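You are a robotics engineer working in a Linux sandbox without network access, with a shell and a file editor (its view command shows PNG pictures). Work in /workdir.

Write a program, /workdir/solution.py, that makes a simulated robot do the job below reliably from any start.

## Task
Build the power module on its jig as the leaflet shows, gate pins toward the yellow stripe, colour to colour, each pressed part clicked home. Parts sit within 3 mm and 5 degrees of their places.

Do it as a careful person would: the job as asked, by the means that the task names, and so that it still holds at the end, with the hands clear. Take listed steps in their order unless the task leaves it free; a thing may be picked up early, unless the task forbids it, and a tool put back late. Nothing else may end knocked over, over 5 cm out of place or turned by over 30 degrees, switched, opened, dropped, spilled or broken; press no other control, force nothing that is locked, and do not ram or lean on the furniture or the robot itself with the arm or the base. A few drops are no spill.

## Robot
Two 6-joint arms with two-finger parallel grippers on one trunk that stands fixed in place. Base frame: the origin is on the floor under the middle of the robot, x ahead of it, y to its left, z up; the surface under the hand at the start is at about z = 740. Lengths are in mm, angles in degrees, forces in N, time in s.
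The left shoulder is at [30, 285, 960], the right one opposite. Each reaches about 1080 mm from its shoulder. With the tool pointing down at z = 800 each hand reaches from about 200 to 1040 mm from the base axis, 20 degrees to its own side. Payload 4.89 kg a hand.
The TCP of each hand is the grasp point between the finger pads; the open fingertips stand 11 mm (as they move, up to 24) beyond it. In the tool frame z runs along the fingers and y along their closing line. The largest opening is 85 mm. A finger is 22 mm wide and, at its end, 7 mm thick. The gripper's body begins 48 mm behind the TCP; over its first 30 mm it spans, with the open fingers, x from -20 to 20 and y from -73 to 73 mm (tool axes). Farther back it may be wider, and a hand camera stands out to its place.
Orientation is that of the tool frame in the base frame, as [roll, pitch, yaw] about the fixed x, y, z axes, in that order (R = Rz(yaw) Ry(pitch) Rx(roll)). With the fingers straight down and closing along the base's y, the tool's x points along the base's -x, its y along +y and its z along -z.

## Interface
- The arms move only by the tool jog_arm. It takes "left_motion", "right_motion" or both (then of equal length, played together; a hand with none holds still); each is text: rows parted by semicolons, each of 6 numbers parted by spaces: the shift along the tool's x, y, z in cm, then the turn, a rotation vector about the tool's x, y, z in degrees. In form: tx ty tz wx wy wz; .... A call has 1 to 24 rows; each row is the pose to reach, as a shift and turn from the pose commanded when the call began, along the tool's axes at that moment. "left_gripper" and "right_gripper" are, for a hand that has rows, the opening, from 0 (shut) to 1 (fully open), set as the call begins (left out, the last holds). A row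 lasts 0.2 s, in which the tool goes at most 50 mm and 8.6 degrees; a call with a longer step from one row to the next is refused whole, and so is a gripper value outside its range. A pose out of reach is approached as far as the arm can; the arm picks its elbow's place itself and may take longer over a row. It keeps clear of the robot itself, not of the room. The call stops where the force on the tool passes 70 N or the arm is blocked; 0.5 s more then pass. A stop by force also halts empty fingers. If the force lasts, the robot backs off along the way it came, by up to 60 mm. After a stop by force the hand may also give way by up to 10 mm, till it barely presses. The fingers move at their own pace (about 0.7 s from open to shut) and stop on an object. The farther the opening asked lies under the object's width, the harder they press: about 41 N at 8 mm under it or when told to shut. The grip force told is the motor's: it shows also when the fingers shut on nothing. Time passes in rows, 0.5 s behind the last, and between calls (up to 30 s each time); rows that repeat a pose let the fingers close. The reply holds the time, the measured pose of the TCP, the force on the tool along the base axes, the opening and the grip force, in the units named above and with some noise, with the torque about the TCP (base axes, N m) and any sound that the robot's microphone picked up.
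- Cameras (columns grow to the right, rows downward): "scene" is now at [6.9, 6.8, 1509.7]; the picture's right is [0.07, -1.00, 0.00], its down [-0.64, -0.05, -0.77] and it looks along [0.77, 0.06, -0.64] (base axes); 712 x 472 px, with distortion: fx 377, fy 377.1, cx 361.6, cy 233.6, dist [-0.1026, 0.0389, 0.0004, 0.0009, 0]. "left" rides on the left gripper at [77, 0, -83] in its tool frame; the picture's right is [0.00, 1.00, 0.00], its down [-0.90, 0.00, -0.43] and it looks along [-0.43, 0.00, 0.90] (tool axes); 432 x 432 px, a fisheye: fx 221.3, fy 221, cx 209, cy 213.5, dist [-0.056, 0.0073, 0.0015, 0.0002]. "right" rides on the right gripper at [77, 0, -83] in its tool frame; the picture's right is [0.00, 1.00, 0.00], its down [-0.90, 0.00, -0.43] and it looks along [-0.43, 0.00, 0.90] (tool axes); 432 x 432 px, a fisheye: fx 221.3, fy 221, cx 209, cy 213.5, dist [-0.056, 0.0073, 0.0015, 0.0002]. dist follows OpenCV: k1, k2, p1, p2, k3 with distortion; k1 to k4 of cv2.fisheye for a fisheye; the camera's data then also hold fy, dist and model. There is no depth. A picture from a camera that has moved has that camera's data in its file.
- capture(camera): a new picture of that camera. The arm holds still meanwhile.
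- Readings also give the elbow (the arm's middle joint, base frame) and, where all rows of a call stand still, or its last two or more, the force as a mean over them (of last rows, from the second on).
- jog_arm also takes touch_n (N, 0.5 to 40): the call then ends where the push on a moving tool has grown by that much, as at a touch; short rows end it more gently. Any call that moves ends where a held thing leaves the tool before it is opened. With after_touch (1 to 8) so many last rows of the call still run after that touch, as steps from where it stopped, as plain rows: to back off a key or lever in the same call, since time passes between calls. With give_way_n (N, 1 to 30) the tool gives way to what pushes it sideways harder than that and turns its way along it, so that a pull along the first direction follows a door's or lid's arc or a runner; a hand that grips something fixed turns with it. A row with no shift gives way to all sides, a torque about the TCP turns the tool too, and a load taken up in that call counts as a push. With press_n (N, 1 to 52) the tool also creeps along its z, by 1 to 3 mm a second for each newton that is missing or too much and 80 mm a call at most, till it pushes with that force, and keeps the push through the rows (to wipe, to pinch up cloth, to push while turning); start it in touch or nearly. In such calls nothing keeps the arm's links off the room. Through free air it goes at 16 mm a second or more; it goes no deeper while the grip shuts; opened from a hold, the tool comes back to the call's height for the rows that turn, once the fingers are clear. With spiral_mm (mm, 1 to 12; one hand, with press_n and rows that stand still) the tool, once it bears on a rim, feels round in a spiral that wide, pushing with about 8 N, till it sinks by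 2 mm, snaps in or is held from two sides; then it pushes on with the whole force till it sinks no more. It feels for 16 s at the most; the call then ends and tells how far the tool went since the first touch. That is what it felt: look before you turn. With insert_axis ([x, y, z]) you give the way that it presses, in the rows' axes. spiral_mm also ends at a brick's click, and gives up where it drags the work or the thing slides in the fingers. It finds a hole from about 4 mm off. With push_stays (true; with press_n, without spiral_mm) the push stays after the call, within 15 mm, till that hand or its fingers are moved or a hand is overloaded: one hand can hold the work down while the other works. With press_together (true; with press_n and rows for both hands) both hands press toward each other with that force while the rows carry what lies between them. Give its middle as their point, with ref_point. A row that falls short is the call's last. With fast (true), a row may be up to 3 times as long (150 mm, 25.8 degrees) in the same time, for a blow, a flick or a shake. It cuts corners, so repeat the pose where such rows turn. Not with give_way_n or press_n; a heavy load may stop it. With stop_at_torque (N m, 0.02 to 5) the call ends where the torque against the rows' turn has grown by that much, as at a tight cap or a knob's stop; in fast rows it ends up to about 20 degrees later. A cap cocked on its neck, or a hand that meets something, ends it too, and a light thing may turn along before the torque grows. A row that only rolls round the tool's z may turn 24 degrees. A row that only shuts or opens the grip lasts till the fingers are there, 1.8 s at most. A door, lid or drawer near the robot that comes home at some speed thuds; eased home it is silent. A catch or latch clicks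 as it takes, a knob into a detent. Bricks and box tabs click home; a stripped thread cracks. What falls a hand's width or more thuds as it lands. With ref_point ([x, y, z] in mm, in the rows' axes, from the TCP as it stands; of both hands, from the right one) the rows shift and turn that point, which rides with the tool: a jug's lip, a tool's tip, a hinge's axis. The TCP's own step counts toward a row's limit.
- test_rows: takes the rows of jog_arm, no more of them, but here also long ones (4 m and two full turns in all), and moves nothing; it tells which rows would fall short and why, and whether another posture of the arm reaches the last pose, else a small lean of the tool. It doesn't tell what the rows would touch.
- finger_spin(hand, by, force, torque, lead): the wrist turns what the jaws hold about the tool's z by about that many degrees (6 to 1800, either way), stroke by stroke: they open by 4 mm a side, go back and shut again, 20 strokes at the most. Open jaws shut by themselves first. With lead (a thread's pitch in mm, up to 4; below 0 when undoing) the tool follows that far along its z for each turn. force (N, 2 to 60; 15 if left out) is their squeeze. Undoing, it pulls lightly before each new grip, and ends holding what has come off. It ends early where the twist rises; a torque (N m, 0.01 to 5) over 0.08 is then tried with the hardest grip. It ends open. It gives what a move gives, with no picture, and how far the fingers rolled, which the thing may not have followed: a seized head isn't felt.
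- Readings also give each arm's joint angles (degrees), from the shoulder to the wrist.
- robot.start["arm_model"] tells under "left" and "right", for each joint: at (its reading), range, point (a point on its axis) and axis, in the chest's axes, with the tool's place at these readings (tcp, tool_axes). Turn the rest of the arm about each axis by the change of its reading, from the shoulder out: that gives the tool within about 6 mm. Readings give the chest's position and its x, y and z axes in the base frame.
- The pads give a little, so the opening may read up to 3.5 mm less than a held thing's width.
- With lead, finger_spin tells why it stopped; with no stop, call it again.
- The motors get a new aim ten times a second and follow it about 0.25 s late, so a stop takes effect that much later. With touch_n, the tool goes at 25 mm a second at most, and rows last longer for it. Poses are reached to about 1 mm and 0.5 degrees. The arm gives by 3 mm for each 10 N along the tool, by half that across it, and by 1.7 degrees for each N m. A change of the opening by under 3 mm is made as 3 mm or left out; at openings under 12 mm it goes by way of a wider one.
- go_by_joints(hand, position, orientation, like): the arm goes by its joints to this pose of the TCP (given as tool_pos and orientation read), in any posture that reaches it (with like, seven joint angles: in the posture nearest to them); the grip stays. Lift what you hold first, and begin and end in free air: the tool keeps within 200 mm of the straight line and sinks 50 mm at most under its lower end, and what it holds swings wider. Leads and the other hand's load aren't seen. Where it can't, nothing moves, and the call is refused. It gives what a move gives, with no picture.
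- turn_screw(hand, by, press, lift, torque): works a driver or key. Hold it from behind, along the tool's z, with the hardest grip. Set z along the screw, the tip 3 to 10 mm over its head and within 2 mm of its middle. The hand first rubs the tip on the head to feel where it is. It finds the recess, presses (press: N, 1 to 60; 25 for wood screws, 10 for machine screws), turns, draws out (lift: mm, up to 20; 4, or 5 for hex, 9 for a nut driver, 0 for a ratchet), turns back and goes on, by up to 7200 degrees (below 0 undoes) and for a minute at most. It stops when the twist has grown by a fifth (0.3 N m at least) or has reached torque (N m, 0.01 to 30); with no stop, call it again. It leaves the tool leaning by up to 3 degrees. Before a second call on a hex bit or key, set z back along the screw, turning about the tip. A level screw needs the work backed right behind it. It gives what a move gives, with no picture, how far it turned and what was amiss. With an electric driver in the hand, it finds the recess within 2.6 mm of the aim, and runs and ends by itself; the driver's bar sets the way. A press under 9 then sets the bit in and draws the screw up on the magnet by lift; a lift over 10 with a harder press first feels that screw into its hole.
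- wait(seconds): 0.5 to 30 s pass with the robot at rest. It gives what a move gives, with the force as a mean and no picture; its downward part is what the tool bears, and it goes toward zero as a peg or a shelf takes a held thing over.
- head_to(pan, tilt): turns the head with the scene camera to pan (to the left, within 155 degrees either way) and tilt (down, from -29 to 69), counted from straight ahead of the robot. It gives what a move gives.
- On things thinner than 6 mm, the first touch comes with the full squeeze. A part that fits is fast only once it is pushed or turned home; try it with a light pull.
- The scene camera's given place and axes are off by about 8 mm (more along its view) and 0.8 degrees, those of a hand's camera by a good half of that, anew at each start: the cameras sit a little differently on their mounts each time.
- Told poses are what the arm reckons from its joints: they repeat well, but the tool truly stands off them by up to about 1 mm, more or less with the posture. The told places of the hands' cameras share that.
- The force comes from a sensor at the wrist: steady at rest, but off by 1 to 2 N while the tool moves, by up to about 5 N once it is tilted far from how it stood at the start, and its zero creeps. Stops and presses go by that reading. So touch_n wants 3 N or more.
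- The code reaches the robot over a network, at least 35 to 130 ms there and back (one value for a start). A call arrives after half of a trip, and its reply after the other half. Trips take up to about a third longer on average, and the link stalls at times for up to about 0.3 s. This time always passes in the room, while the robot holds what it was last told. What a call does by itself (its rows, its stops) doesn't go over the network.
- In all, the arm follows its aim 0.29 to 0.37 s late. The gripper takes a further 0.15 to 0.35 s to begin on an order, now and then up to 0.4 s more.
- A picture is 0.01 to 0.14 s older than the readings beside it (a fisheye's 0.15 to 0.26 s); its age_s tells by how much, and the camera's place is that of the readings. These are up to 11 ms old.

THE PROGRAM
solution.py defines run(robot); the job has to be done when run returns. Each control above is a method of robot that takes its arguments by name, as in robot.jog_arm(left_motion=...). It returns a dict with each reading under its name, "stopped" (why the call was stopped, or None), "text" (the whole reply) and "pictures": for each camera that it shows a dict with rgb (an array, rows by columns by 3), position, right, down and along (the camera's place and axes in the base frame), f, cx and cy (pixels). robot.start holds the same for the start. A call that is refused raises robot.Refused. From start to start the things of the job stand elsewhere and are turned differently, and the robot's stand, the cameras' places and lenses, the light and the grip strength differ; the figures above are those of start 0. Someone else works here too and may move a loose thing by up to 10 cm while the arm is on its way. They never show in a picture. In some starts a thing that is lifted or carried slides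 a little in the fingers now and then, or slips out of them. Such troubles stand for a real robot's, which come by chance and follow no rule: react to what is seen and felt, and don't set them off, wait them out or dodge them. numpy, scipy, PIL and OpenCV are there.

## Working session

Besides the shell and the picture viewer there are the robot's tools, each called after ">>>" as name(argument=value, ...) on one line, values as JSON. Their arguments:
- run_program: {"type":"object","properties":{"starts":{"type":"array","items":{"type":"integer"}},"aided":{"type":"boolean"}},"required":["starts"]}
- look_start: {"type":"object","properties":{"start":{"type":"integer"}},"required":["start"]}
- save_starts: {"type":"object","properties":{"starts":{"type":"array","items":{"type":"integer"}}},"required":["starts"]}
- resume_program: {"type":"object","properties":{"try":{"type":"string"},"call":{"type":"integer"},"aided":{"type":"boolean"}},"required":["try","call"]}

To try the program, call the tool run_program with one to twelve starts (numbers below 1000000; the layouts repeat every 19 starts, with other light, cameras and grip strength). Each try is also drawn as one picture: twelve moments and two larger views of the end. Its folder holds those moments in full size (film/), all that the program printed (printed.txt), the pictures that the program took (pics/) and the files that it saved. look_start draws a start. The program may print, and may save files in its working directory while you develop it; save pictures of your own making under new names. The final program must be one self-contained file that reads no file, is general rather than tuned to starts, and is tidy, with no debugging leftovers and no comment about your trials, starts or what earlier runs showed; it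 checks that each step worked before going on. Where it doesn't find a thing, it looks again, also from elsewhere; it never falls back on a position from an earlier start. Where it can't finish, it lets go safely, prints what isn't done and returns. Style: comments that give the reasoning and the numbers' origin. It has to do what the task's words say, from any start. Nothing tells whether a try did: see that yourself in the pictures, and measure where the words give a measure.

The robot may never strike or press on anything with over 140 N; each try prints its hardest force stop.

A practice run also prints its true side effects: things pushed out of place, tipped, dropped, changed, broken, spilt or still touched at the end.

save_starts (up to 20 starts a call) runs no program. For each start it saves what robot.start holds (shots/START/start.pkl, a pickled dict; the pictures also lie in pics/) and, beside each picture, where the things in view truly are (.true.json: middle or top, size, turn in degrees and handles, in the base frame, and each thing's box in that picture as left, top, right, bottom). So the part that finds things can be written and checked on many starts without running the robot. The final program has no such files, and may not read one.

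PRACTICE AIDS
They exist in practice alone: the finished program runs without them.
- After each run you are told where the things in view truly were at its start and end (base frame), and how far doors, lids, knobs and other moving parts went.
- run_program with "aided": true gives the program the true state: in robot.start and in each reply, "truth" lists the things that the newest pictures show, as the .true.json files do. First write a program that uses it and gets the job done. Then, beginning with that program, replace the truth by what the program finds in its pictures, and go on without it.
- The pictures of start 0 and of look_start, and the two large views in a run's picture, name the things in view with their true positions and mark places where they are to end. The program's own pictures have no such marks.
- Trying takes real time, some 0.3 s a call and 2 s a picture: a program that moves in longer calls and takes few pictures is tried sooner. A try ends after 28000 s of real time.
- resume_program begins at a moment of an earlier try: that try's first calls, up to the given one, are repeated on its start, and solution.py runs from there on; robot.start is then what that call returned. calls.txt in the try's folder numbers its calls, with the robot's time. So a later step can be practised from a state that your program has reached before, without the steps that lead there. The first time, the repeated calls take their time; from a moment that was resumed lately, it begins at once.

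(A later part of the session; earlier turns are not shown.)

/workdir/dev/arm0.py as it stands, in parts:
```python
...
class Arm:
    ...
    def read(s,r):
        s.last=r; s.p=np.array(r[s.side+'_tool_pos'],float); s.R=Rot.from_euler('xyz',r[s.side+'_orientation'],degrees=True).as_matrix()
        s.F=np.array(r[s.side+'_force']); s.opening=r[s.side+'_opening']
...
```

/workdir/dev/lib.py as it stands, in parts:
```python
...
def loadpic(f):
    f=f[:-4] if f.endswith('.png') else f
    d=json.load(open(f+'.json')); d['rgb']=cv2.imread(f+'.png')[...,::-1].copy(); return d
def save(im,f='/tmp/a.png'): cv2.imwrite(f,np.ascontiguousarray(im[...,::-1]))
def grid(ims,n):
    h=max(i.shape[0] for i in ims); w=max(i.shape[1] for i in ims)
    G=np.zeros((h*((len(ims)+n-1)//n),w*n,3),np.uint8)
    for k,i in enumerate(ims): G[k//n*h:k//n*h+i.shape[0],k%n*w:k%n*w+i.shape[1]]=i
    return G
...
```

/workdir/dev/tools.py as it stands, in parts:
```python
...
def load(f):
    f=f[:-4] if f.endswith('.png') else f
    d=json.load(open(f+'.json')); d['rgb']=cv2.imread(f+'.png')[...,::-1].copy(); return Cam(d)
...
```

```bash
cd /workdir; cat dev/arm0.py dev/lib.py /tmp/t3.py; cat solution.py | head -80
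```

```text
UP=np.array([0,0,1.])
def ik(s,p,R):
    """vectorised; p (...,3), R (...,3,3) -> q (...,6), reach slack, points"""
    Z=R[...,2]; W=p-242*Z; B=np.array([60,420.*s,960]); d=W-B
    phi=np.arctan2(d[...,1],d[...,0])+s*np.arcsin(134/np.maximum(np.hypot(d[...,0],d[...,1]),135))
    e=np.stack([np.cos(phi),np.sin(phi),0*phi],-1); l=np.cross(UP,e)
    dot=lambda a,b:(a*b).sum(-1)
    q5=np.arccos(np.clip(-s*dot(Z,l),-1,1)); th=np.arctan2(-dot(Z,e),-Z[...,2])
    d5=np.cos(th)[...,None]*e-np.sin(th)[...,None]*UP
    W4=W-100*d5; r,h=dot(W4-B,e),W4[...,2]-960; D=np.hypot(r,h)
    q3=np.arccos(np.clip((D*D-425**2-392**2)/(2*425*392),-1,1))
    q2=np.arctan2(r,h)-np.arctan2(392*np.sin(q3),425+392*np.cos(q3))
    q6=-s*np.arctan2(dot(np.cross(-d5,R[...,0]),Z),dot(-d5,R[...,0]))
    return np.degrees(np.stack([-s*phi,q2,q3,q2+q3-th,q5,q6],-1)),817-D
def wrist_rot(s,q):
    return Rz(-s*q[0])@Ry(q[1]+q[2]-q[3])@Rx(s*q[4])@np.array([[-1,0,0],[0,0,-s],[0,-s,0.]])@Rz(-s*q[5])
class Arm:
    def __init__(s,robot,side):
        s.robot,s.side=robot,side; s.s=1 if side=='left' else -1; s.read(robot.start)
    def read(s,r):
        s.last=r; s.p=np.array(r[s.side+'_tool_pos'],float); s.R=Rot.from_euler('xyz',r[s.side+'_orientation'],degrees=True).as_matrix()
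        s.F=np.array(r[s.side+'_force']); s.opening=r[s.side+'_opening']
    def row(s,p,R):
        return ' '.join('%.3f'%v for v in np.r_[s.R.T@(p-s.p)/10,Rot.from_matrix(s.R.T@R).as_rotvec(degrees=True)])
    def play(s,poses,grip=None,**kw):
        while poses:
            part,poses=poses[:24],poses[24:]
            a={s.side+'_motion':'; '.join(s.row(*q) for q in part)}
            if grip is not None: a[s.side+'_gripper']=min(1,grip/85)
            r=s.robot.jog_arm(**a,**kw); s.read(r)
            if r['stopped'] or 'out of reach' in r['text']:
                print('STOPPED',r['stopped'],[l for l in r['text'].split('\n') if 'reach' in l]); break
        return r
    def line(s,p0,R0,p,R,step=45):
        q0,q1=ik(s.s,p0,R0)[0],ik(s.s,p,R)[0]
        n=max(1,int(math.ceil(np.linalg.norm(p-p0)/step)))
        while True:
            Rs=[R0]+[wrist_rot(s.s,q0+(q1-q0)*i/n) for i in range(1,n)]+[R]
            if max(Rot.from_matrix(a.T@b).magnitude() for a,b in zip(Rs,Rs[1:]))<math.radians(7.8): break
            n+=1
        return [(p0+(p-p0)*i/n,Rs[i]) for i in range(1,n+1)]
    def go(s,p,R=None,grip=None,step=45,hold=0,**kw):
        p=np.array(p,float); R=s.R if R is None else R
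        return s.play(s.line(s.p,s.R,p,R,step)+[(p,R)]*hold,grip,**kw)
    def settle(s,p,R,tol=0.25):
        for i in range(4):
            if np.linalg.norm(s.p-p)<tol and Rot.from_matrix(s.R.T@R).magnitude()<math.radians(.15): break
            s.go(p,R,hold=1)
    def shot(s):
        r=s.robot.capture(camera=s.side); return r
import glob,os,pickle,json,time,sys
for _f in sorted(glob.glob('/workdir/src/*.py')): exec(compile(open(_f).read(),_f,'exec'))
np.set_printoptions(precision=2,suppress=True,linewidth=170)
def loadpic(f):
    f=f[:-4] if f.endswith('.png') else f
    d=json.load(open(f+'.json')); d['rgb']=cv2.imread(f+'.png')[...,::-1].copy(); return d
def save(im,f='/tmp/a.png'): cv2.imwrite(f,np.ascontiguousarray(im[...,::-1]))
def grid(ims,n):
    h=max(i.shape[0] for i in ims); w=max(i.shape[1] for i in ims)
    G=np.zeros((h*((len(ims)+n-1)//n),w*n,3),np.uint8)
    for k,i in enumerate(ims): G[k//n*h:k//n*h+i.shape[0],k%n*w:k%n*w+i.shape[1]]=i
    return G
def u8(im): return np.ascontiguousarray(np.clip(im*105,0,255).astype(np.uint8))
def overlay(view,bodies,others=(),centre=None,half=None,size=400,text='',reach=1.5):
    px=view.project(apply(bodies[0].T,bodies[0].shape.corners))
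    c=(px.min(0)+px.max(0))/2 if centre is None else centre
    h=max(np.ptp(px,axis=0).max()*.7,25) if half is None else half
    k=size/2/h; M=np.array([[k,0,size/2-k*c[0]],[0,k,size/2-k*c[1]]])
    im=u8(cv2.warpAffine(view.image,M,(size,size),flags=cv2.INTER_CUBIC))
    for b in bodies:
        e=Edges(view,b,[o for o in list(others)+list(bodies) if o is not b],reach); p=view.project(apply(b.T,e.points))@M[:,:2].T+M[:,2]
        for q,w,er in zip(p,e.weights,e.errors(b.T)): cv2.circle(im,(int(q[0]*16),int(q[1]*16)),20,(0,255,0) if w>0 and abs(er)<1 else (255,0,255),-1,cv2.LINE_AA,4)
    cv2.putText(im,text,(3,15),0,.5,(255,255,0),1,cv2.LINE_AA); return im
def yaw_of(T):
    a=T[:3,0] if abs(T[2,0])<.7 else -T[:3,2]
    return math.degrees(math.atan2(a[1],a[0]))
def descr(b): return '%s %s yaw %.1f up %s'%(getattr(b.shape,'name','?'),b.middle.round(2),yaw_of(b.T),b.T[2,:3].round(2))
exec(open('dev/lib.py').read())
CAL=pickle.load(open('dev/cal.pkl','rb'))
fs=sorted(f for f in glob.glob('/workdir/runs/005_start0/pics/*.png') if '000_' not in f)
N=dict(zip('frame_l frame_m frame_r frame_ob base_l base_r base_ob sub sub_ob sub_ob2 jig_l jig_r jig_m jig_ob bush cover cover_ob blue blue2 cover_ob2 cover_ob3 head head_ob head_ob2 bar bar_ob bar_ob2 lid lid_ob'.split(),fs))
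OFF={'left':[77.25,-.43,-82.0],'right':[77.75,.58,-82.75]}
def mkview(p,side,x,opening=85):
    T=told_pose(p); tool=T@inverse(pose(Rotation.from_euler('xyz',[-25.5,0,90],degrees=True).as_matrix(),OFF[side]))
    return View(p,T@shift(*x[:3])@turn(x[3:6]),tool,opening).balance([],((620,-600),(1030,600)))
def V(n):
    side='left' if 'left' in N[n] else 'right'; return mkview(loadpic(N[n]),side,CAL[0,side])
if __name__=='__main__':
  ims=[]
  for k,xy,ns in [(FRAME,(813,197),['frame_m','frame_ob']),(BASEPLATE,(913,289),['base_r','base_ob']),(SUBSTRATE,(683,438),['sub','sub_ob']),(BUSHING,(686,-175),['bush','cover_ob2']),(COVERS[0],(690,-240),['cover','cover_ob']),(TERMINALS[1],(698,-300),['blue','cover_ob']),(HEADER,(627,-441),['head','head_ob']),(LID,(890,-351),['lid','lid_ob']),(BAR,(757,-470),['bar','bar_ob']),(JIG,(820,-50),['jig_m','jig_ob'])]:
    vs=[V(n) for n in ns]; t0=time.time(); r=k.radius*1.5+30
    f=Flat(vs[0],np.array(xy)-r,np.array(xy)+r,max(.6,k.radius/40))
    sd=sorted(f.seeds(k),key=lambda s:np.linalg.norm(s-xy))
    if not sd: print('no seed',k.name); continue
    m=f.match(k,sd[0]); t1=time.time()
    b=Body(k,m[0][2]); print(k.name,len(sd),[(round(a),round(s,2)) for a,s,_ in m],descr(b))
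    for v,sp in (([vs[0]],FLAT),([vs[1]],FLAT),(vs,LEVEL)):
        T,q=fit(b,v,[],sp); print('   ',descr(Body(k,T)),round(q,2))
    print('    t',round(t1-t0,2),round(time.time()-t1,2))
    b.T=T; ims+=[overlay(v,[b],size=340) for v in vs]
  save(grid(ims,5))
import math, json, pickle
import numpy as np, cv2
from scipy.spatial.transform import Rotation as Rot

def unit(v):
    v=np.asarray(v,float); return v/np.linalg.norm(v)
def Rz(a): return Rot.from_euler('z',a,degrees=True).as_matrix()
def Ry(a): return Rot.from_euler('y',a,degrees=True).as_matrix()
def Rx(a): return Rot.from_euler('x',a,degrees=True).as_matrix()
DOWN=np.diag([-1.,1.,-1.])
class Cam:
    def __init__(s,p):
        s.rgb=p.get('rgb'); s.pos=np.array(p['position'],float)
        R=np.array([p['right'],p['down'],p['along']],float).T
        u,_,vt=np.linalg.svd(R); s.R=u@vt
        s.K=np.array([[p['f'],0,p['cx']],[0,p.get('fy',p['f']),p['cy']],[0,0,1.]])
        s.D=np.array(p['dist'],float); s.fish=p['model']=='fisheye'
    def project(s,P):
        P=np.asarray(P,float); q=(P.reshape(-1,3)-s.pos)@s.R
        if s.fish:
            r=np.hypot(q[:,0],q[:,1]); th=np.arctan2(r,q[:,2]); t2=th*th
            k=s.D; d=th*(1+t2*(k[0]+t2*(k[1]+t2*(k[2]+t2*k[3]))))/np.maximum(r,1e-9)
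            x,y=q[:,0]*d,q[:,1]*d
        else:
            a,b=q[:,0]/q[:,2],q[:,1]/q[:,2]; r2=a*a+b*b; k=s.D
            d=1+r2*(k[0]+r2*(k[1]+r2*k[4]))
            x=a*d+2*k[2]*a*b+k[3]*(r2+2*a*a); y=b*d+k[2]*(r2+2*b*b)+2*k[3]*a*b
        return np.stack([x*s.K[0,0]+s.K[0,2],y*s.K[1,1]+s.K[1,2]],-1).reshape(P.shape[:-1]+(2,))
    def ray(s,uv):
        uv=np.asarray(uv,float); p=uv.reshape(-1,1,2)
        n=(cv2.fisheye.undistortPoints(p,s.K,s.D) if s.fish else cv2.undistortPoints(p,s.K,s.D)).reshape(-1,2)
        d=np.c_[n,np.ones(len(n))]@s.R.T
        return (d/np.linalg.norm(d,axis=1,keepdims=True)).reshape(uv.shape[:-1]+(3,))
    def on_plane(s,uv,z):
        d=s.ray(uv); return s.pos+d*((z-s.pos[2])/d[...,2:3])
class Arm:
    def __init__(s,robot,side):
        s.robot,s.side=robot,side; s.read(robot.start); s.cp,s.cR=s.p.copy(),s.R.copy()
    def read(s,r):
        s.last=r; s.p=np.array(r[s.side+'_tool_pos'],float); s.R=Rot.from_euler('xyz',r[s.side+'_orientation'],degrees=True).as_matrix()
        s.F=np.array(r[s.side+'_force']); s.opening=r[s.side+'_opening']
    def row(s,p,R):
        return ' '.join('%.3f'%v for v in np.r_[s.cR.T@(p-s.cp)/10,Rot.from_matrix(s.cR.T@R).as_rotvec(degrees=True)])
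    def go(s,p,R=None,grip=None,step=45,hold=0,**kw):
        p=np.array(p,float); R=s.cR if R is None else R
        rv=Rot.from_matrix(s.cR.T@R).as_rotvec(degrees=True)
        n=max(1,int(math.ceil(max(np.linalg.norm(p-s.cp)/step,np.linalg.norm(rv)/8))))
        poses=[(s.cp+(p-s.cp)*i/n,s.cR@Rot.from_rotvec(rv*i/n,degrees=True).as_matrix()) for i in range(1,n+1)]+[(p,R)]*hold
        while poses:
            part,poses=poses[:24],poses[24:]
            a={s.side+'_motion':'; '.join(s.row(*q) for q in part)}
            if grip is not None: a[s.side+'_gripper']=grip/85
            r=s.robot.jog_arm(**a,**kw); s.read(r)
            if r['stopped']:
                print('S',r['stopped']); break
            s.cp,s.cR=part[-1][0].copy(),part[-1][1].copy()
        return r
CAM_P=np.array([77.,0,-83]); CAM_A=unit([-0.43,0,0.903])
def look_pose(target,dist,R):
    return np.array(target)-R@(CAM_P+CAM_A*dist)
UP=np.array([0,0,1.])
def ik(s,p,R):
    """vectorised; p (...,3), R (...,3,3) -> q (...,6), reach slack, points"""
    Z=R[...,2]; W=p-242*Z; B=np.array([60,420.*s,960]); d=W-B
    phi=np.arctan2(d[...,1],d[...,0])+s*np.arcsin(134/np.maximum(np.hypot(d[...,0],d[...,1]),135))
    e=np.stack([np.cos(phi),np.sin(phi),0*phi],-1); l=np.cross(UP,e)
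    dot=lambda a,b:(a*b).sum(-1)
    q5=np.arccos(np.clip(-s*dot(Z,l),-1,1)); th=np.arctan2(-dot(Z,e),-Z[...,2])
    d5=np.cos(th)[...,None]*e-np.sin(th)[...,None]*UP
    W4=W-100*d5; r,h=dot(W4-B,e),W4[...,2]-960; D=np.hypot(r,h)
    q3=np.arccos(np.clip((D*D-425**2-392**2)/(2*425*392),-1,1))
    q2=np.arctan2(r,h)-np.arctan2(392*np.sin(q3),425+392*np.cos(q3))
    q6=-s*np.arctan2(dot(np.cross(-d5,R[...,0]),Z),dot(-d5,R[...,0]))
    return np.degrees(np.stack([-s*phi,q2,q3,q2+q3-th,q5,q6],-1)),817-D
def wrist_rot(s,q):
    return Rz(-s*q[0])@Ry(q[1]+q[2]-q[3])@Rx(s*q[4])@np.array([[-1,0,0],[0,0,-s],[0,-s,0.]])@Rz(-s*q[5])
class Arm:
    def __init__(s,robot,side):
        s.robot,s.side=robot,side; s.s=1 if side=='left' else -1; s.read(robot.start)
    def read(s,r):
```

View /workdir/start0/pics/000_scene.png

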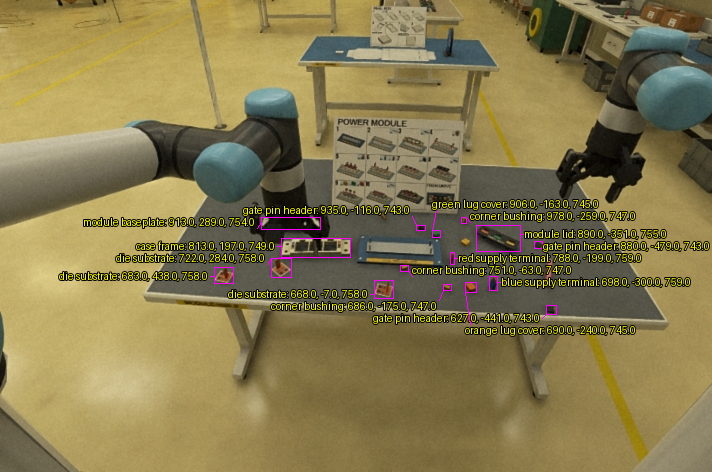

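```bash
cd /workdir; ls runs runs/004_start0/pics runs/005_start0/pics shots/0 shots/0/pics; cat shots/0/pics/000_scene.true.json | head -c 2500
```

```text
runs:
002_start1
003_start0
004_start0
005_start0
007_start0
007_start2
007_start6
007_start8
008_start0

runs/004_start0/pics:
000_left.json
000_left.png
000_right.json
000_right.png
000_scene.json
000_scene.png
007_left.json
007_left.png
010_left.json
010_left.png
012_left.json
012_left.png
014_left.json
014_left.png
016_left.json
016_left.png
019_left.json
019_left.png
028_right.json
028_right.png
031_right.json
031_right.png
033_right.json
033_right.png
035_right.json
035_right.png
037_right.json
037_right.png
040_right.json
040_right.png

runs/005_start0/pics:
000_left.json
000_left.png
000_right.json
000_right.png
000_scene.json
000_scene.png
007_left.json
007_left.png
011_left.json
011_left.png
016_left.json
016_left.png
021_left.json
021_left.png
026_left.json
026_left.png
030_left.json
030_left.png
035_left.json
035_left.png
040_left.json
040_left.png
045_left.json
045_left.png
047_left.json
047_left.png
052_left.json
052_left.png
060_right.json
060_right.png
065_right.json
065_right.png
067_right.json
067_right.png
072_right.json
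072_right.png
076_right.json
076_right.png
079_right.json
079_right.png
083_right.json
083_right.png
086_right.json
086_right.png
089_right.json
089_right.png
091_right.json
091_right.png
096_right.json
096_right.png
101_right.json
101_right.png
104_right.json
104_right.png
108_right.json
108_right.png
113_right.json
113_right.png
116_right.json
116_right.png
120_right.json
120_right.png
125_right.json
125_right.png

shots/0:
pics
start.pkl

shots/0/pics:
000_left.json
000_left.png
000_left.true.json
000_right.json
000_right.png
000_right.true.json
000_scene.json
000_scene.png
000_scene.true.json
{"time_s": 0.0, "things": [{"name": "module baseplate", "centre": [913.0, 289.0, 754.0], "size": [194.0, 52.0, 5.0], "yaw": -87.0, "tilt": 0, "foot_top_z": [752.0, 757.0], "box": [261, 217, 320, 229]}, {"name": "case frame", "centre": [813.0, 197.0, 749.0], "size": [201.0, 59.0, 18.0], "yaw": 96.0, "tilt": 0, "foot_top_z": [740.0, 758.0], "box": [281, 238, 350, 257]}, {"name": "die substrate", "centre": [683.0, 438.0, 758.0], "size": [38.0, 42.0, 37.0], "yaw": 170.0, "tilt": 0, "foot_top_z": [740.0, 777.0], "box": [214, 267, 233, 283]}, {"name": "die substrate", "centre": [722.0, 284.0, 758.0], "size": [38.0, 42.0, 37.0], "yaw": -38.0, "tilt": 0, "foot_top_z": [740.0, 777.0], "box": [271, 258, 291, 277]}, {"name": "die substrate", "centre": [668.0, -7.0, 758.0], "size": [38.0, 42.0, 37.0], "yaw": 166.0, "tilt": 0, "foot_top_z": [740.0, 777.0], "box": [374, 280, 393, 298]}, {"name": "corner bushing", "centre": [751.0, -63.0, 747.0], "size": [14.0, 13.0, 18.0], "yaw": -153.0, "tilt": 90, "foot_top_z": [740.0, 753.0], "box": [400, 265, 408, 271]}, {"name": "corner bushing", "centre": [686.0, -175.0, 747.0], "size": [14.0, 13.0, 18.0], "yaw": -27.0, "tilt": 90, "foot_top_z": [740.0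, 753.0], "box": [443, 284, 451, 290]}, {"name": "corner bushing", "centre": [978.0, -259.0, 747.0], "size": [14.0, 13.0, 18.0], "yaw": 71.0, "tilt": 90, "foot_top_z": [740.0, 753.0], "box": [461, 217, 466, 223]}, {"name": "gate pin header", "centre": [935.0, -116.0, 743.0], "size": [18.0, 7.0, 26.0], "yaw": 177.0, "tilt": 90, "foot_top_z": [740.0, 747.0], "box": [416, 225, 425, 230]}, {"name": "gate pin header", "centre": [627.0, -441.0, 743.0], "size": [18.0, 7.0, 26.0], "yaw": -7.0, "tilt": 90, "foot_top_z": [740.0, 747.0], "box": [546, 305, 556, 314]}, {"name": "gate pin header", "centre": [880.0, -479.0, 743.0], "size": [18.0, 7.0, 26.0], "yaw": 52.0, "tilt": 90, "foot_top_z": [740.0, 747.0], "box": [534, 241, 542, 248]}, {"name": "red supply terminal", "centre": [788.0, -199.0, 759.0], "size": [8.0, 18.0, 38.0], "yaw": -103.0, "tilt": 0, "foot_top_z": [740.0, 778.0], "box": [450, 252, 454, 264]}, {"name": "blue supply terminal", "centre": [698.0, -300.0, 759.0], "size": [8.0, 18.0, 38.0], "yaw": -75.0, "tilt": 0, "foot_top_z": [740.0, 778.0], "box": [489, 276, 497, 290]}, {"name": "module lid", "centre": [890.0, -351.0, 755.0], "size": [125.0, 47.0, 6.0], "yaw": -126.0, "tilt": 0, "foot_top_z": [752.0, 758.0], "box": [476, 225, 520, 251]}, {"name": "orange lug cover", "centre":
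```

```bash
cd /workdir; cat > /tmp/v1.py <<'E'
exec(open('dev/lib.py').read())
fs=['010','012','014','016']
ims=[cv2.resize(loadpic('runs/004_start0/pics/%s_left'%f)['rgb'],None,fx=1.6,fy=1.6,interpolation=cv2.INTER_CUBIC) for f in fs]
save(grid(ims,2))
E
python /tmp/v1.py; python /tmp/t3.py > /tmp/t3.out; cp /tmp/a.png /tmp/b.png; python /tmp/v1.py
```

```text
(no output)
```

View /tmp/a.png

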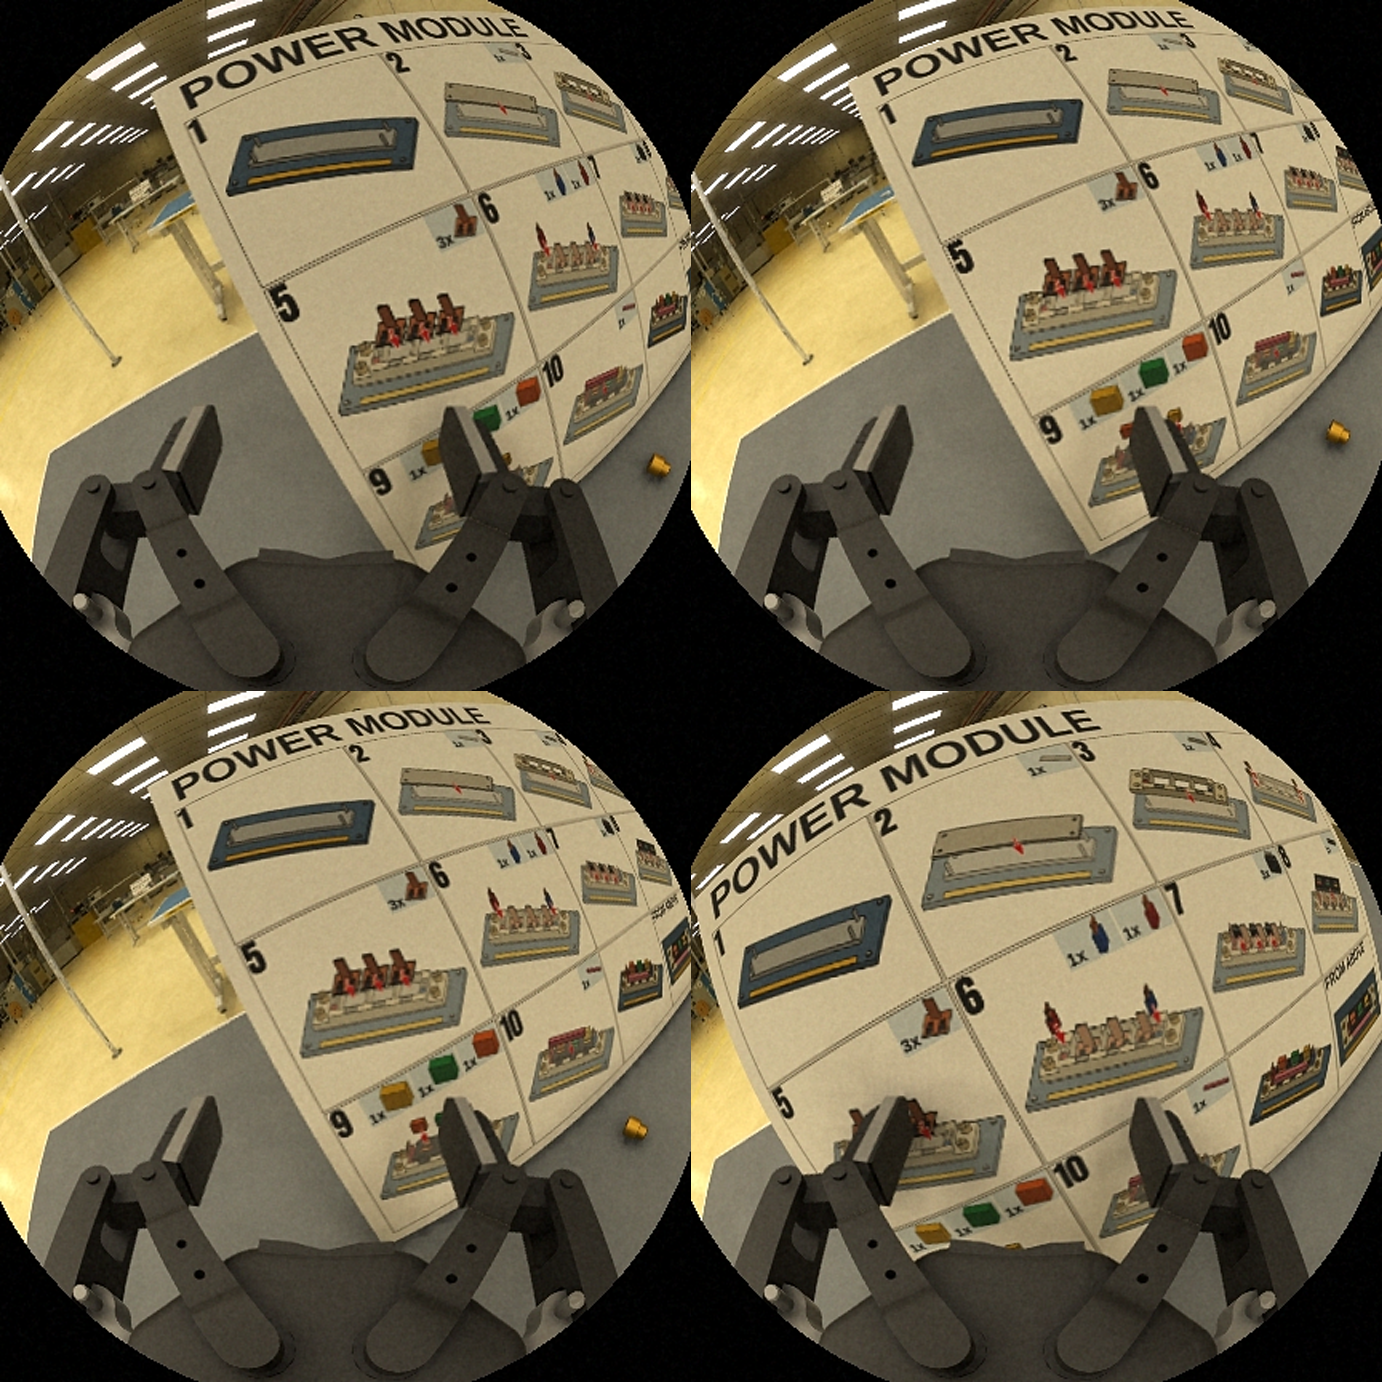

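View /tmp/b.png

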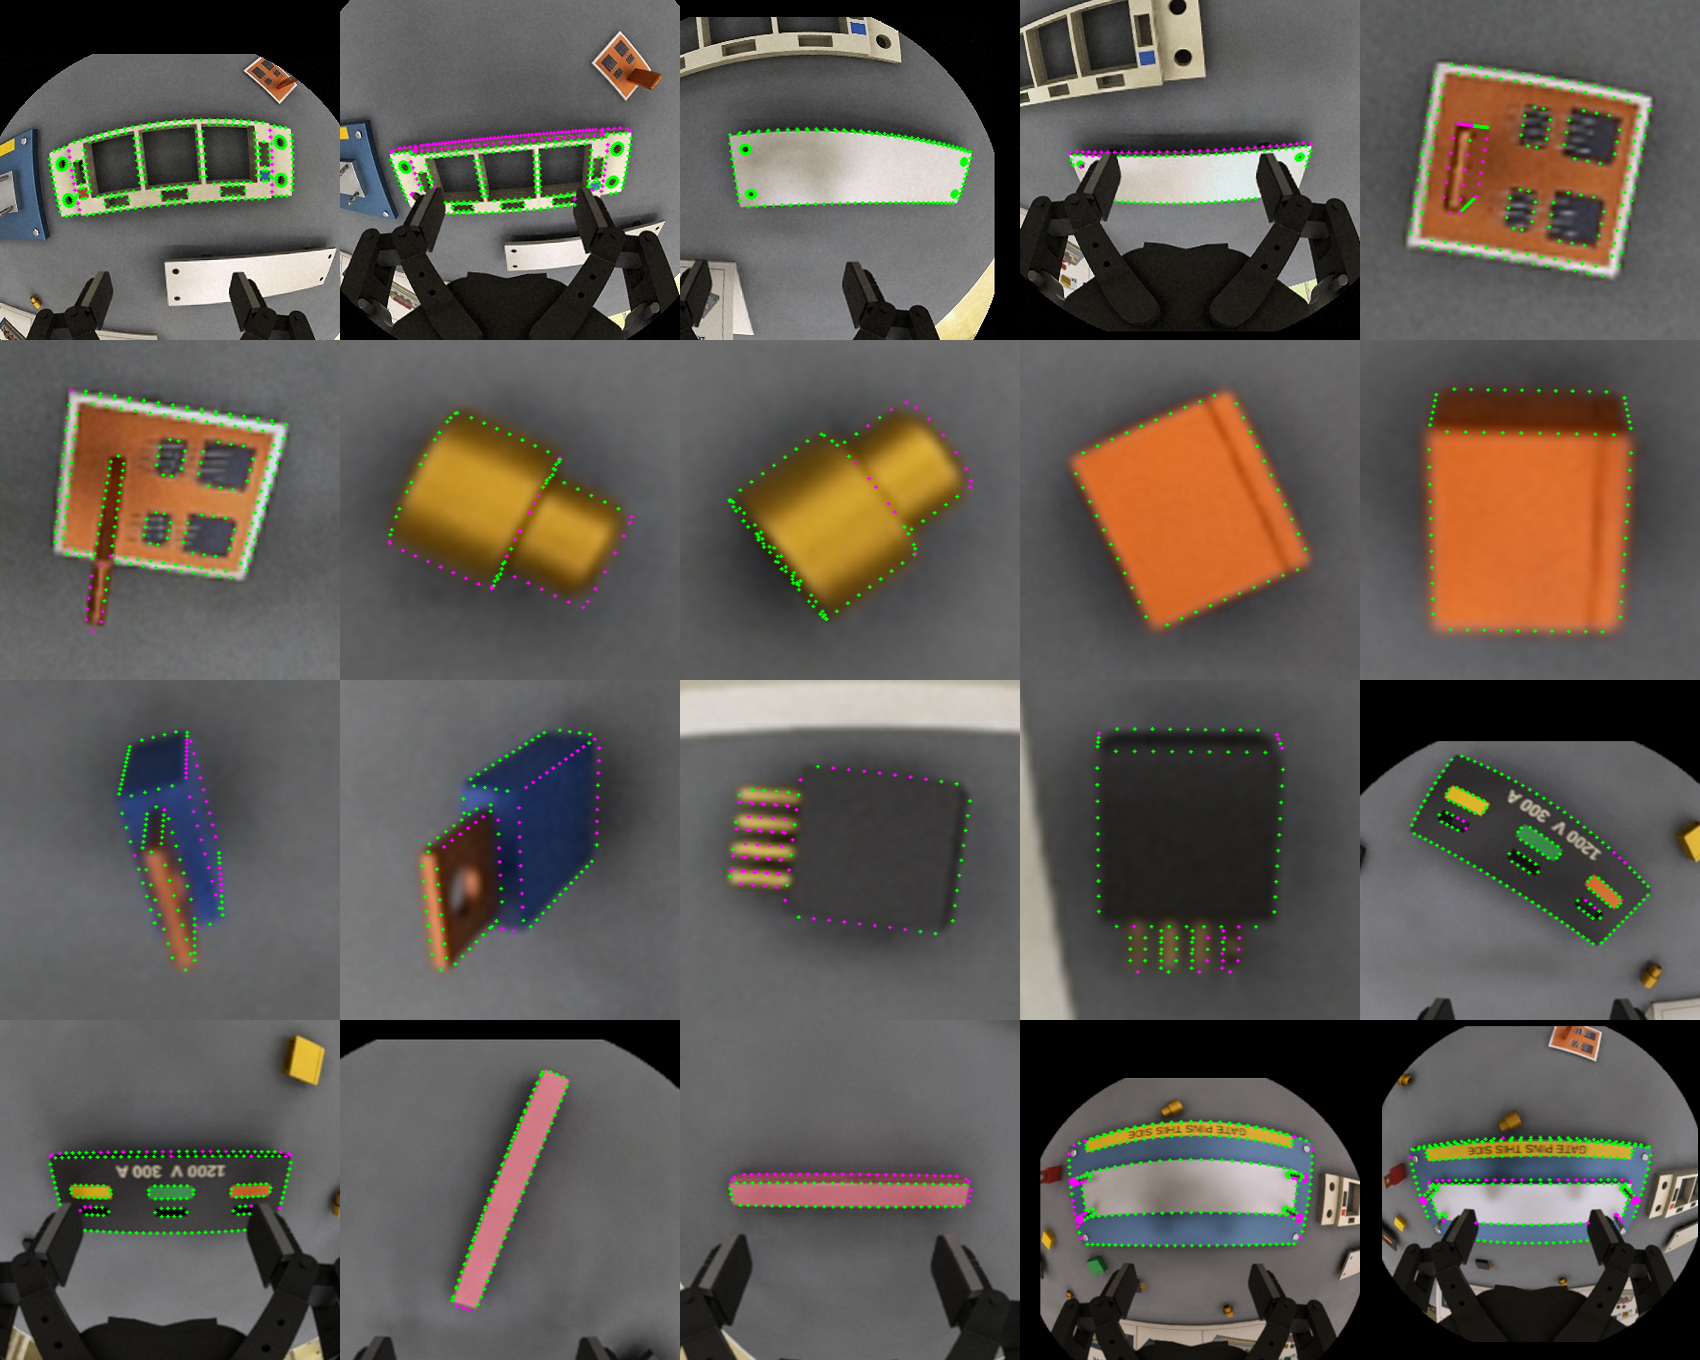

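```bash
cd /workdir; cat > /tmp/s1.py <<'E'
exec(open('dev/lib.py').read())
S=pickle.load(open('shots/0/start.pkl','rb'))
print([ (j['range']) for j in S['arm_model']['left']['joints']] if 'joints' in S['arm_model']['left'] else S['arm_model']['left'])
print([k for k in S.keys()])
for n in range(19):
    th={}
    for f in glob.glob('shots/%d/pics/*.true.json'%n):
        for t in json.load(open(f))['things']: th[t['name'],tuple(t['centre'])]=t
    S=pickle.load(open('shots/%d/start.pkl'%n,'rb'))
    far=[(round(min(math.hypot(t['centre'][0]-60,t['centre'][1]-s*420) for s in(1,-1))),t['name'].split()[-1][:4],int(t['centre'][0]),int(t['centre'][1]),int(t['yaw'])) for t in th.values()]
    far=sorted([f for f in far if f[0]>925],reverse=True)
    print(n,len(th),sorted({t['foot_top_z'][0] for t in th.values()}),[int(v) for v in S['left_tool_pos']],[int(v) for v in S['right_tool_pos']],far)
E
python /tmp/s1.py
```

```text
{'at': [12.68, 5.7, 0.0, 102.81, 108.5, 89.95, 12.67], 'range': [[-170.0, 170.0], [-95.0, 112.0], [0.0, 0.0], [2.0, 164.0], [-66.0, 273.0], [-170.0, 170.0], [-175.0, 175.0]], 'point': [[60.0, 420.0, 0.0], [29.7, 285.4, 0.0], [29.7, 285.4, 0.0], [99.7, 403.9, 422.9], [462.3, 322.3, 298.5], [434.4, 198.4, 298.5], [532.0, 176.4, 198.5]], 'axis': [[0.0, 0.0, -1.0], [0.2195, 0.9756, 0.0], [0.0, 0.0, 0.0], [0.2195, 0.9756, 0.0], [-0.2195, -0.9756, 0.0], [0.9756, -0.2195, -0.0002], [0.0003, 0.0008, 1.0]], 'slides': [False, False, False, False, False, False, False], 'tcp': [531.9, 176.2, 56.4], 'tool_axes': [[-1.0, 0.0002, 0.0003], [0.0002, 1.0, -0.0008], [-0.0003, -0.0008, -1.0]]}
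['stopped', 'text', 'time', 'left_tool_pos', 'left_orientation', 'left_force', 'left_moment', 'left_opening', 'left_finger_force', 'left_joint angles', 'left_elbow', 'right_tool_pos', 'right_orientation', 'right_force', 'right_moment', 'right_opening', 'right_finger_force', 'right_joint angles', 'right_elbow', 'chest position', 'chest axes', 'head pan, tilt', 'pictures', 'arm_model']
0 16 [740.0, 752.0] [531, 176, 1016] [627, -397, 1099] [(932, 'bush', 978, -259, 71), (926, 'head', 935, -116, 177)]
1 16 [740.0, 752.0] [569, 342, 989] [604, -222, 1071] [(953, 'bush', 960, 107, 72)]
2 16 [740.0, 752.0] [685, 304, 1068] [666, -372, 1099] []
3 16 [740.0, 752.0] [604, 241, 1089] [617, -209, 1032] [(972, 'head', 964, -62, 175), (970, 'head', 947, 27, 150)]
4 16 [740.0, 752.0] [503, 246, 1078] [520, -208, 1065] []
5 16 [740.0, 752.0] [645, 297, 999] [624, -234, 1031] [(963, 'head', 941, 30, 147)]
6 16 [740.0, 752.0] [575, 321, 1062] [527, -190, 1063] []
7 16 [740.0, 752.0] [524, 198, 1079] [524, -195, 1053] [(973, 'bush', 946, 19, -102)]
8 16 [740.0, 752.0] [678, 404, 1020] [581, -257, 997] [(979, 'bush', 954, 22, -168)]
9 16 [740.0, 752.0] [567, 228, 1014] [576, -231, 1051] [(1006, 'head', 1045, -216, -7)]
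10 16 [740.0, 752.0] [676, 323, 1030] [577, -293, 1015] [(961, 'lid', 1007, -254, -101), (955, 'head', 961, 102, -75), (938, 'term', 940, -95, -78)]
11 16 [740.0, 752.0] [525, 194, 1044] [701, -229, 997] [(946, 'cove', 990, -249, 2)]
12 16 [740.0, 752.0] [625, 284, 1081] [529, -184, 1066] [(960, 'lid', 982, -152, -76)]
13 16 [740.0, 752.0] [561, 258, 993] [529, -183, 1094] [(995, 'cove', 963, -2, 57), (976, 'bush', 959, 41, 31), (975, 'head', 977, -88, 35)]
14 16 [740.0, 752.0] [599, 272, 1091] [513, -224, 1063] [(944, 'cove', 961, -140, 79)]
15 16 [740.0, 752.0] [525, 196, 1015] [627, -331, 1088] []
16 16 [740.0, 752.0] [488, 350, 1052] [571, -188, 1062] [(979, 'head', 946, -4, -77)]
17 16 [740.0, 752.0] [611, 235, 1054] [639, -231, 1077] [(997, 'head', 966, -4, 7), (962, 'lid', 998, -205, -73), (938, 'subs', 928, 64, 15)]
18 16 [740.0, 752.0] [678, 290, 1072] [530, -181, 1065] [(927, 'base', 982, 324, -80)]
```

```bash
cd /workdir; df -h . | tail -1; ls runs/008_start0 runs/008_start0/film | head -30; head -c 900 runs/008_start0/calls.txt; cat shots/0/pics/000_left.json | head -c 700; echo; python - <<'E'
import pickle
J,L=pickle.load(open('runs/007_start2/cal.pkl','rb'))
print(L[3][2]['text'][:900]); print(L[3][2].keys())
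E
```

```text
/dev/vda        252G  1.6G   80G   2% /
runs/008_start0:
calls.txt
film
film.png
hand.pkl
pics
printed.txt
solution.py

runs/008_start0/film:
00_0s.png
01_12s.png
02_29s.png
03_44s.png
04_57s.png
05_76s.png
06_88s.png
07_107s.png
08_120s.png
09_134s.png
10_158s.png
11_178s.png
1 2.1 s jog_arm
2 3.4 s jog_arm
3 6.6 s jog_arm
4 10.3 s jog_arm
5 12.0 s jog_arm
6 15.0 s jog_arm
7 15.1 s capture
8 17.0 s jog_arm
9 17.1 s capture
10 21.2 s jog_arm
11 21.3 s capture
12 23.3 s jog_arm
13 23.4 s capture
14 28.9 s jog_arm
15 30.6 s jog_arm
16 30.7 s capture
17 33.8 s jog_arm
18 36.4 s jog_arm
19 40.1 s jog_arm
20 43.6 s jog_arm
21 44.7 s jog_arm
22 49.2 s jog_arm
23 50.3 s wait
24 51.4 s jog_arm
25 52.9 s jog_arm
26 54.0 s jog_arm
27 56.5 s jog_arm
28 57.6 s wait
29 58.5 s jog_arm
30 60.1 s jog_arm
31 61.2 s jog_arm
32 63.6 s jog_arm
33 64.7 s wait
34 65.6 s jog_arm
35 67.7 s jog_arm
36 68.8 s jog_arm
37 71.0 s jog_arm
38 72.1 s wait
39 73.0 s jog_arm
40 75.9 s jog_arm
41 77.0 s jog_arm
42 79.4 s jog_arm
43 80.5 s wait
44 81.5 s jog_arm
45 84.8 s jog_arm
46 86.0 s jog_arm
47 88.3 s jog_arm
48 89.3 s wait
49 90.3 s jog_arm
50 91.8 s jog_arm
51 92.9 s jog_arm
52 95.2 s jo{"position": [454.7, 175.6, 1098.5], "right": [0.0007, 1.0, -0.0013], "down": [0.9032, -0.0001, 0.4291], "along": [0.4291, -0.0015, -0.9032], "f": 221.3, "cx": 209.0, "cy": 213.5, "fy": 221.0, "dist": [-0.056, 0.0073, 0.0015, 0.0002], "model": "fisheye", "age_s": 0.228}
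time: 12.8
left_tool_pos: [853.3, 50.5, 844.8]
left_orientation: [-155.1, 10.1, -180.0]
left_force: [-2.0, -0.2, -0.4]
left_mean force: [-2.29, -0.7, -0.31]
left_moment: [-0.03, -0.27, 0.13]
left_opening: 20.5
left_finger_force: 0.0
left_joint angles: [9.9, 53.7, 0.0, 62.9, 131.0, 67.2, 10.5]
left_elbow: [396.1, 354.1, 1212.1]
right_tool_pos: [600.3, -449.3, 999.7]
right_orientation: [-179.9, 0.1, -180.0]
right_force: [0.2, 0.4, 0.7]
right_mean force: [0.07, 0.11, 0.26]
right_moment: [-0.05, 0.03, 0.01]
right_opening: 85.1
right_finger_force: 0.0
right_joint angles: [-17.4, 7.8, 0.0, 103.1, 111.0, 90.1, -17.4]
right_elbow: [117.2, -429.9, 1380.9]
left joints allow a turn about the tool's z of: [180.0, -160.0]
chest position: [-0.0, 0.1, 960.1]
chest axes: [[1.0, 0.0001, 0.0], [-0.0001, 1.0, -0.0001], [0.0, 0.0001, 1.0]]
head pan, tilt: [-0.3, 42.9]
dict_keys(['stopped', 'text', 'time', 'left_tool_pos', 'left_orientation', 'left_force', 'left_mean force', 'left_moment', 'left_opening', 'left_finger_force', 'left_joint angles', 'left_elbow', 'right_tool_pos', 'right_orientation', 'right_force', 'right_mean force', 'right_moment', 'right_opening', 'right_finger_force', 'right_joint angles', 'right_elbow', "left joints allow a turn about the tool's z of", 'chest position', 'chest axes', 'head pan, tilt', 'truth', 'pictures'])
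```

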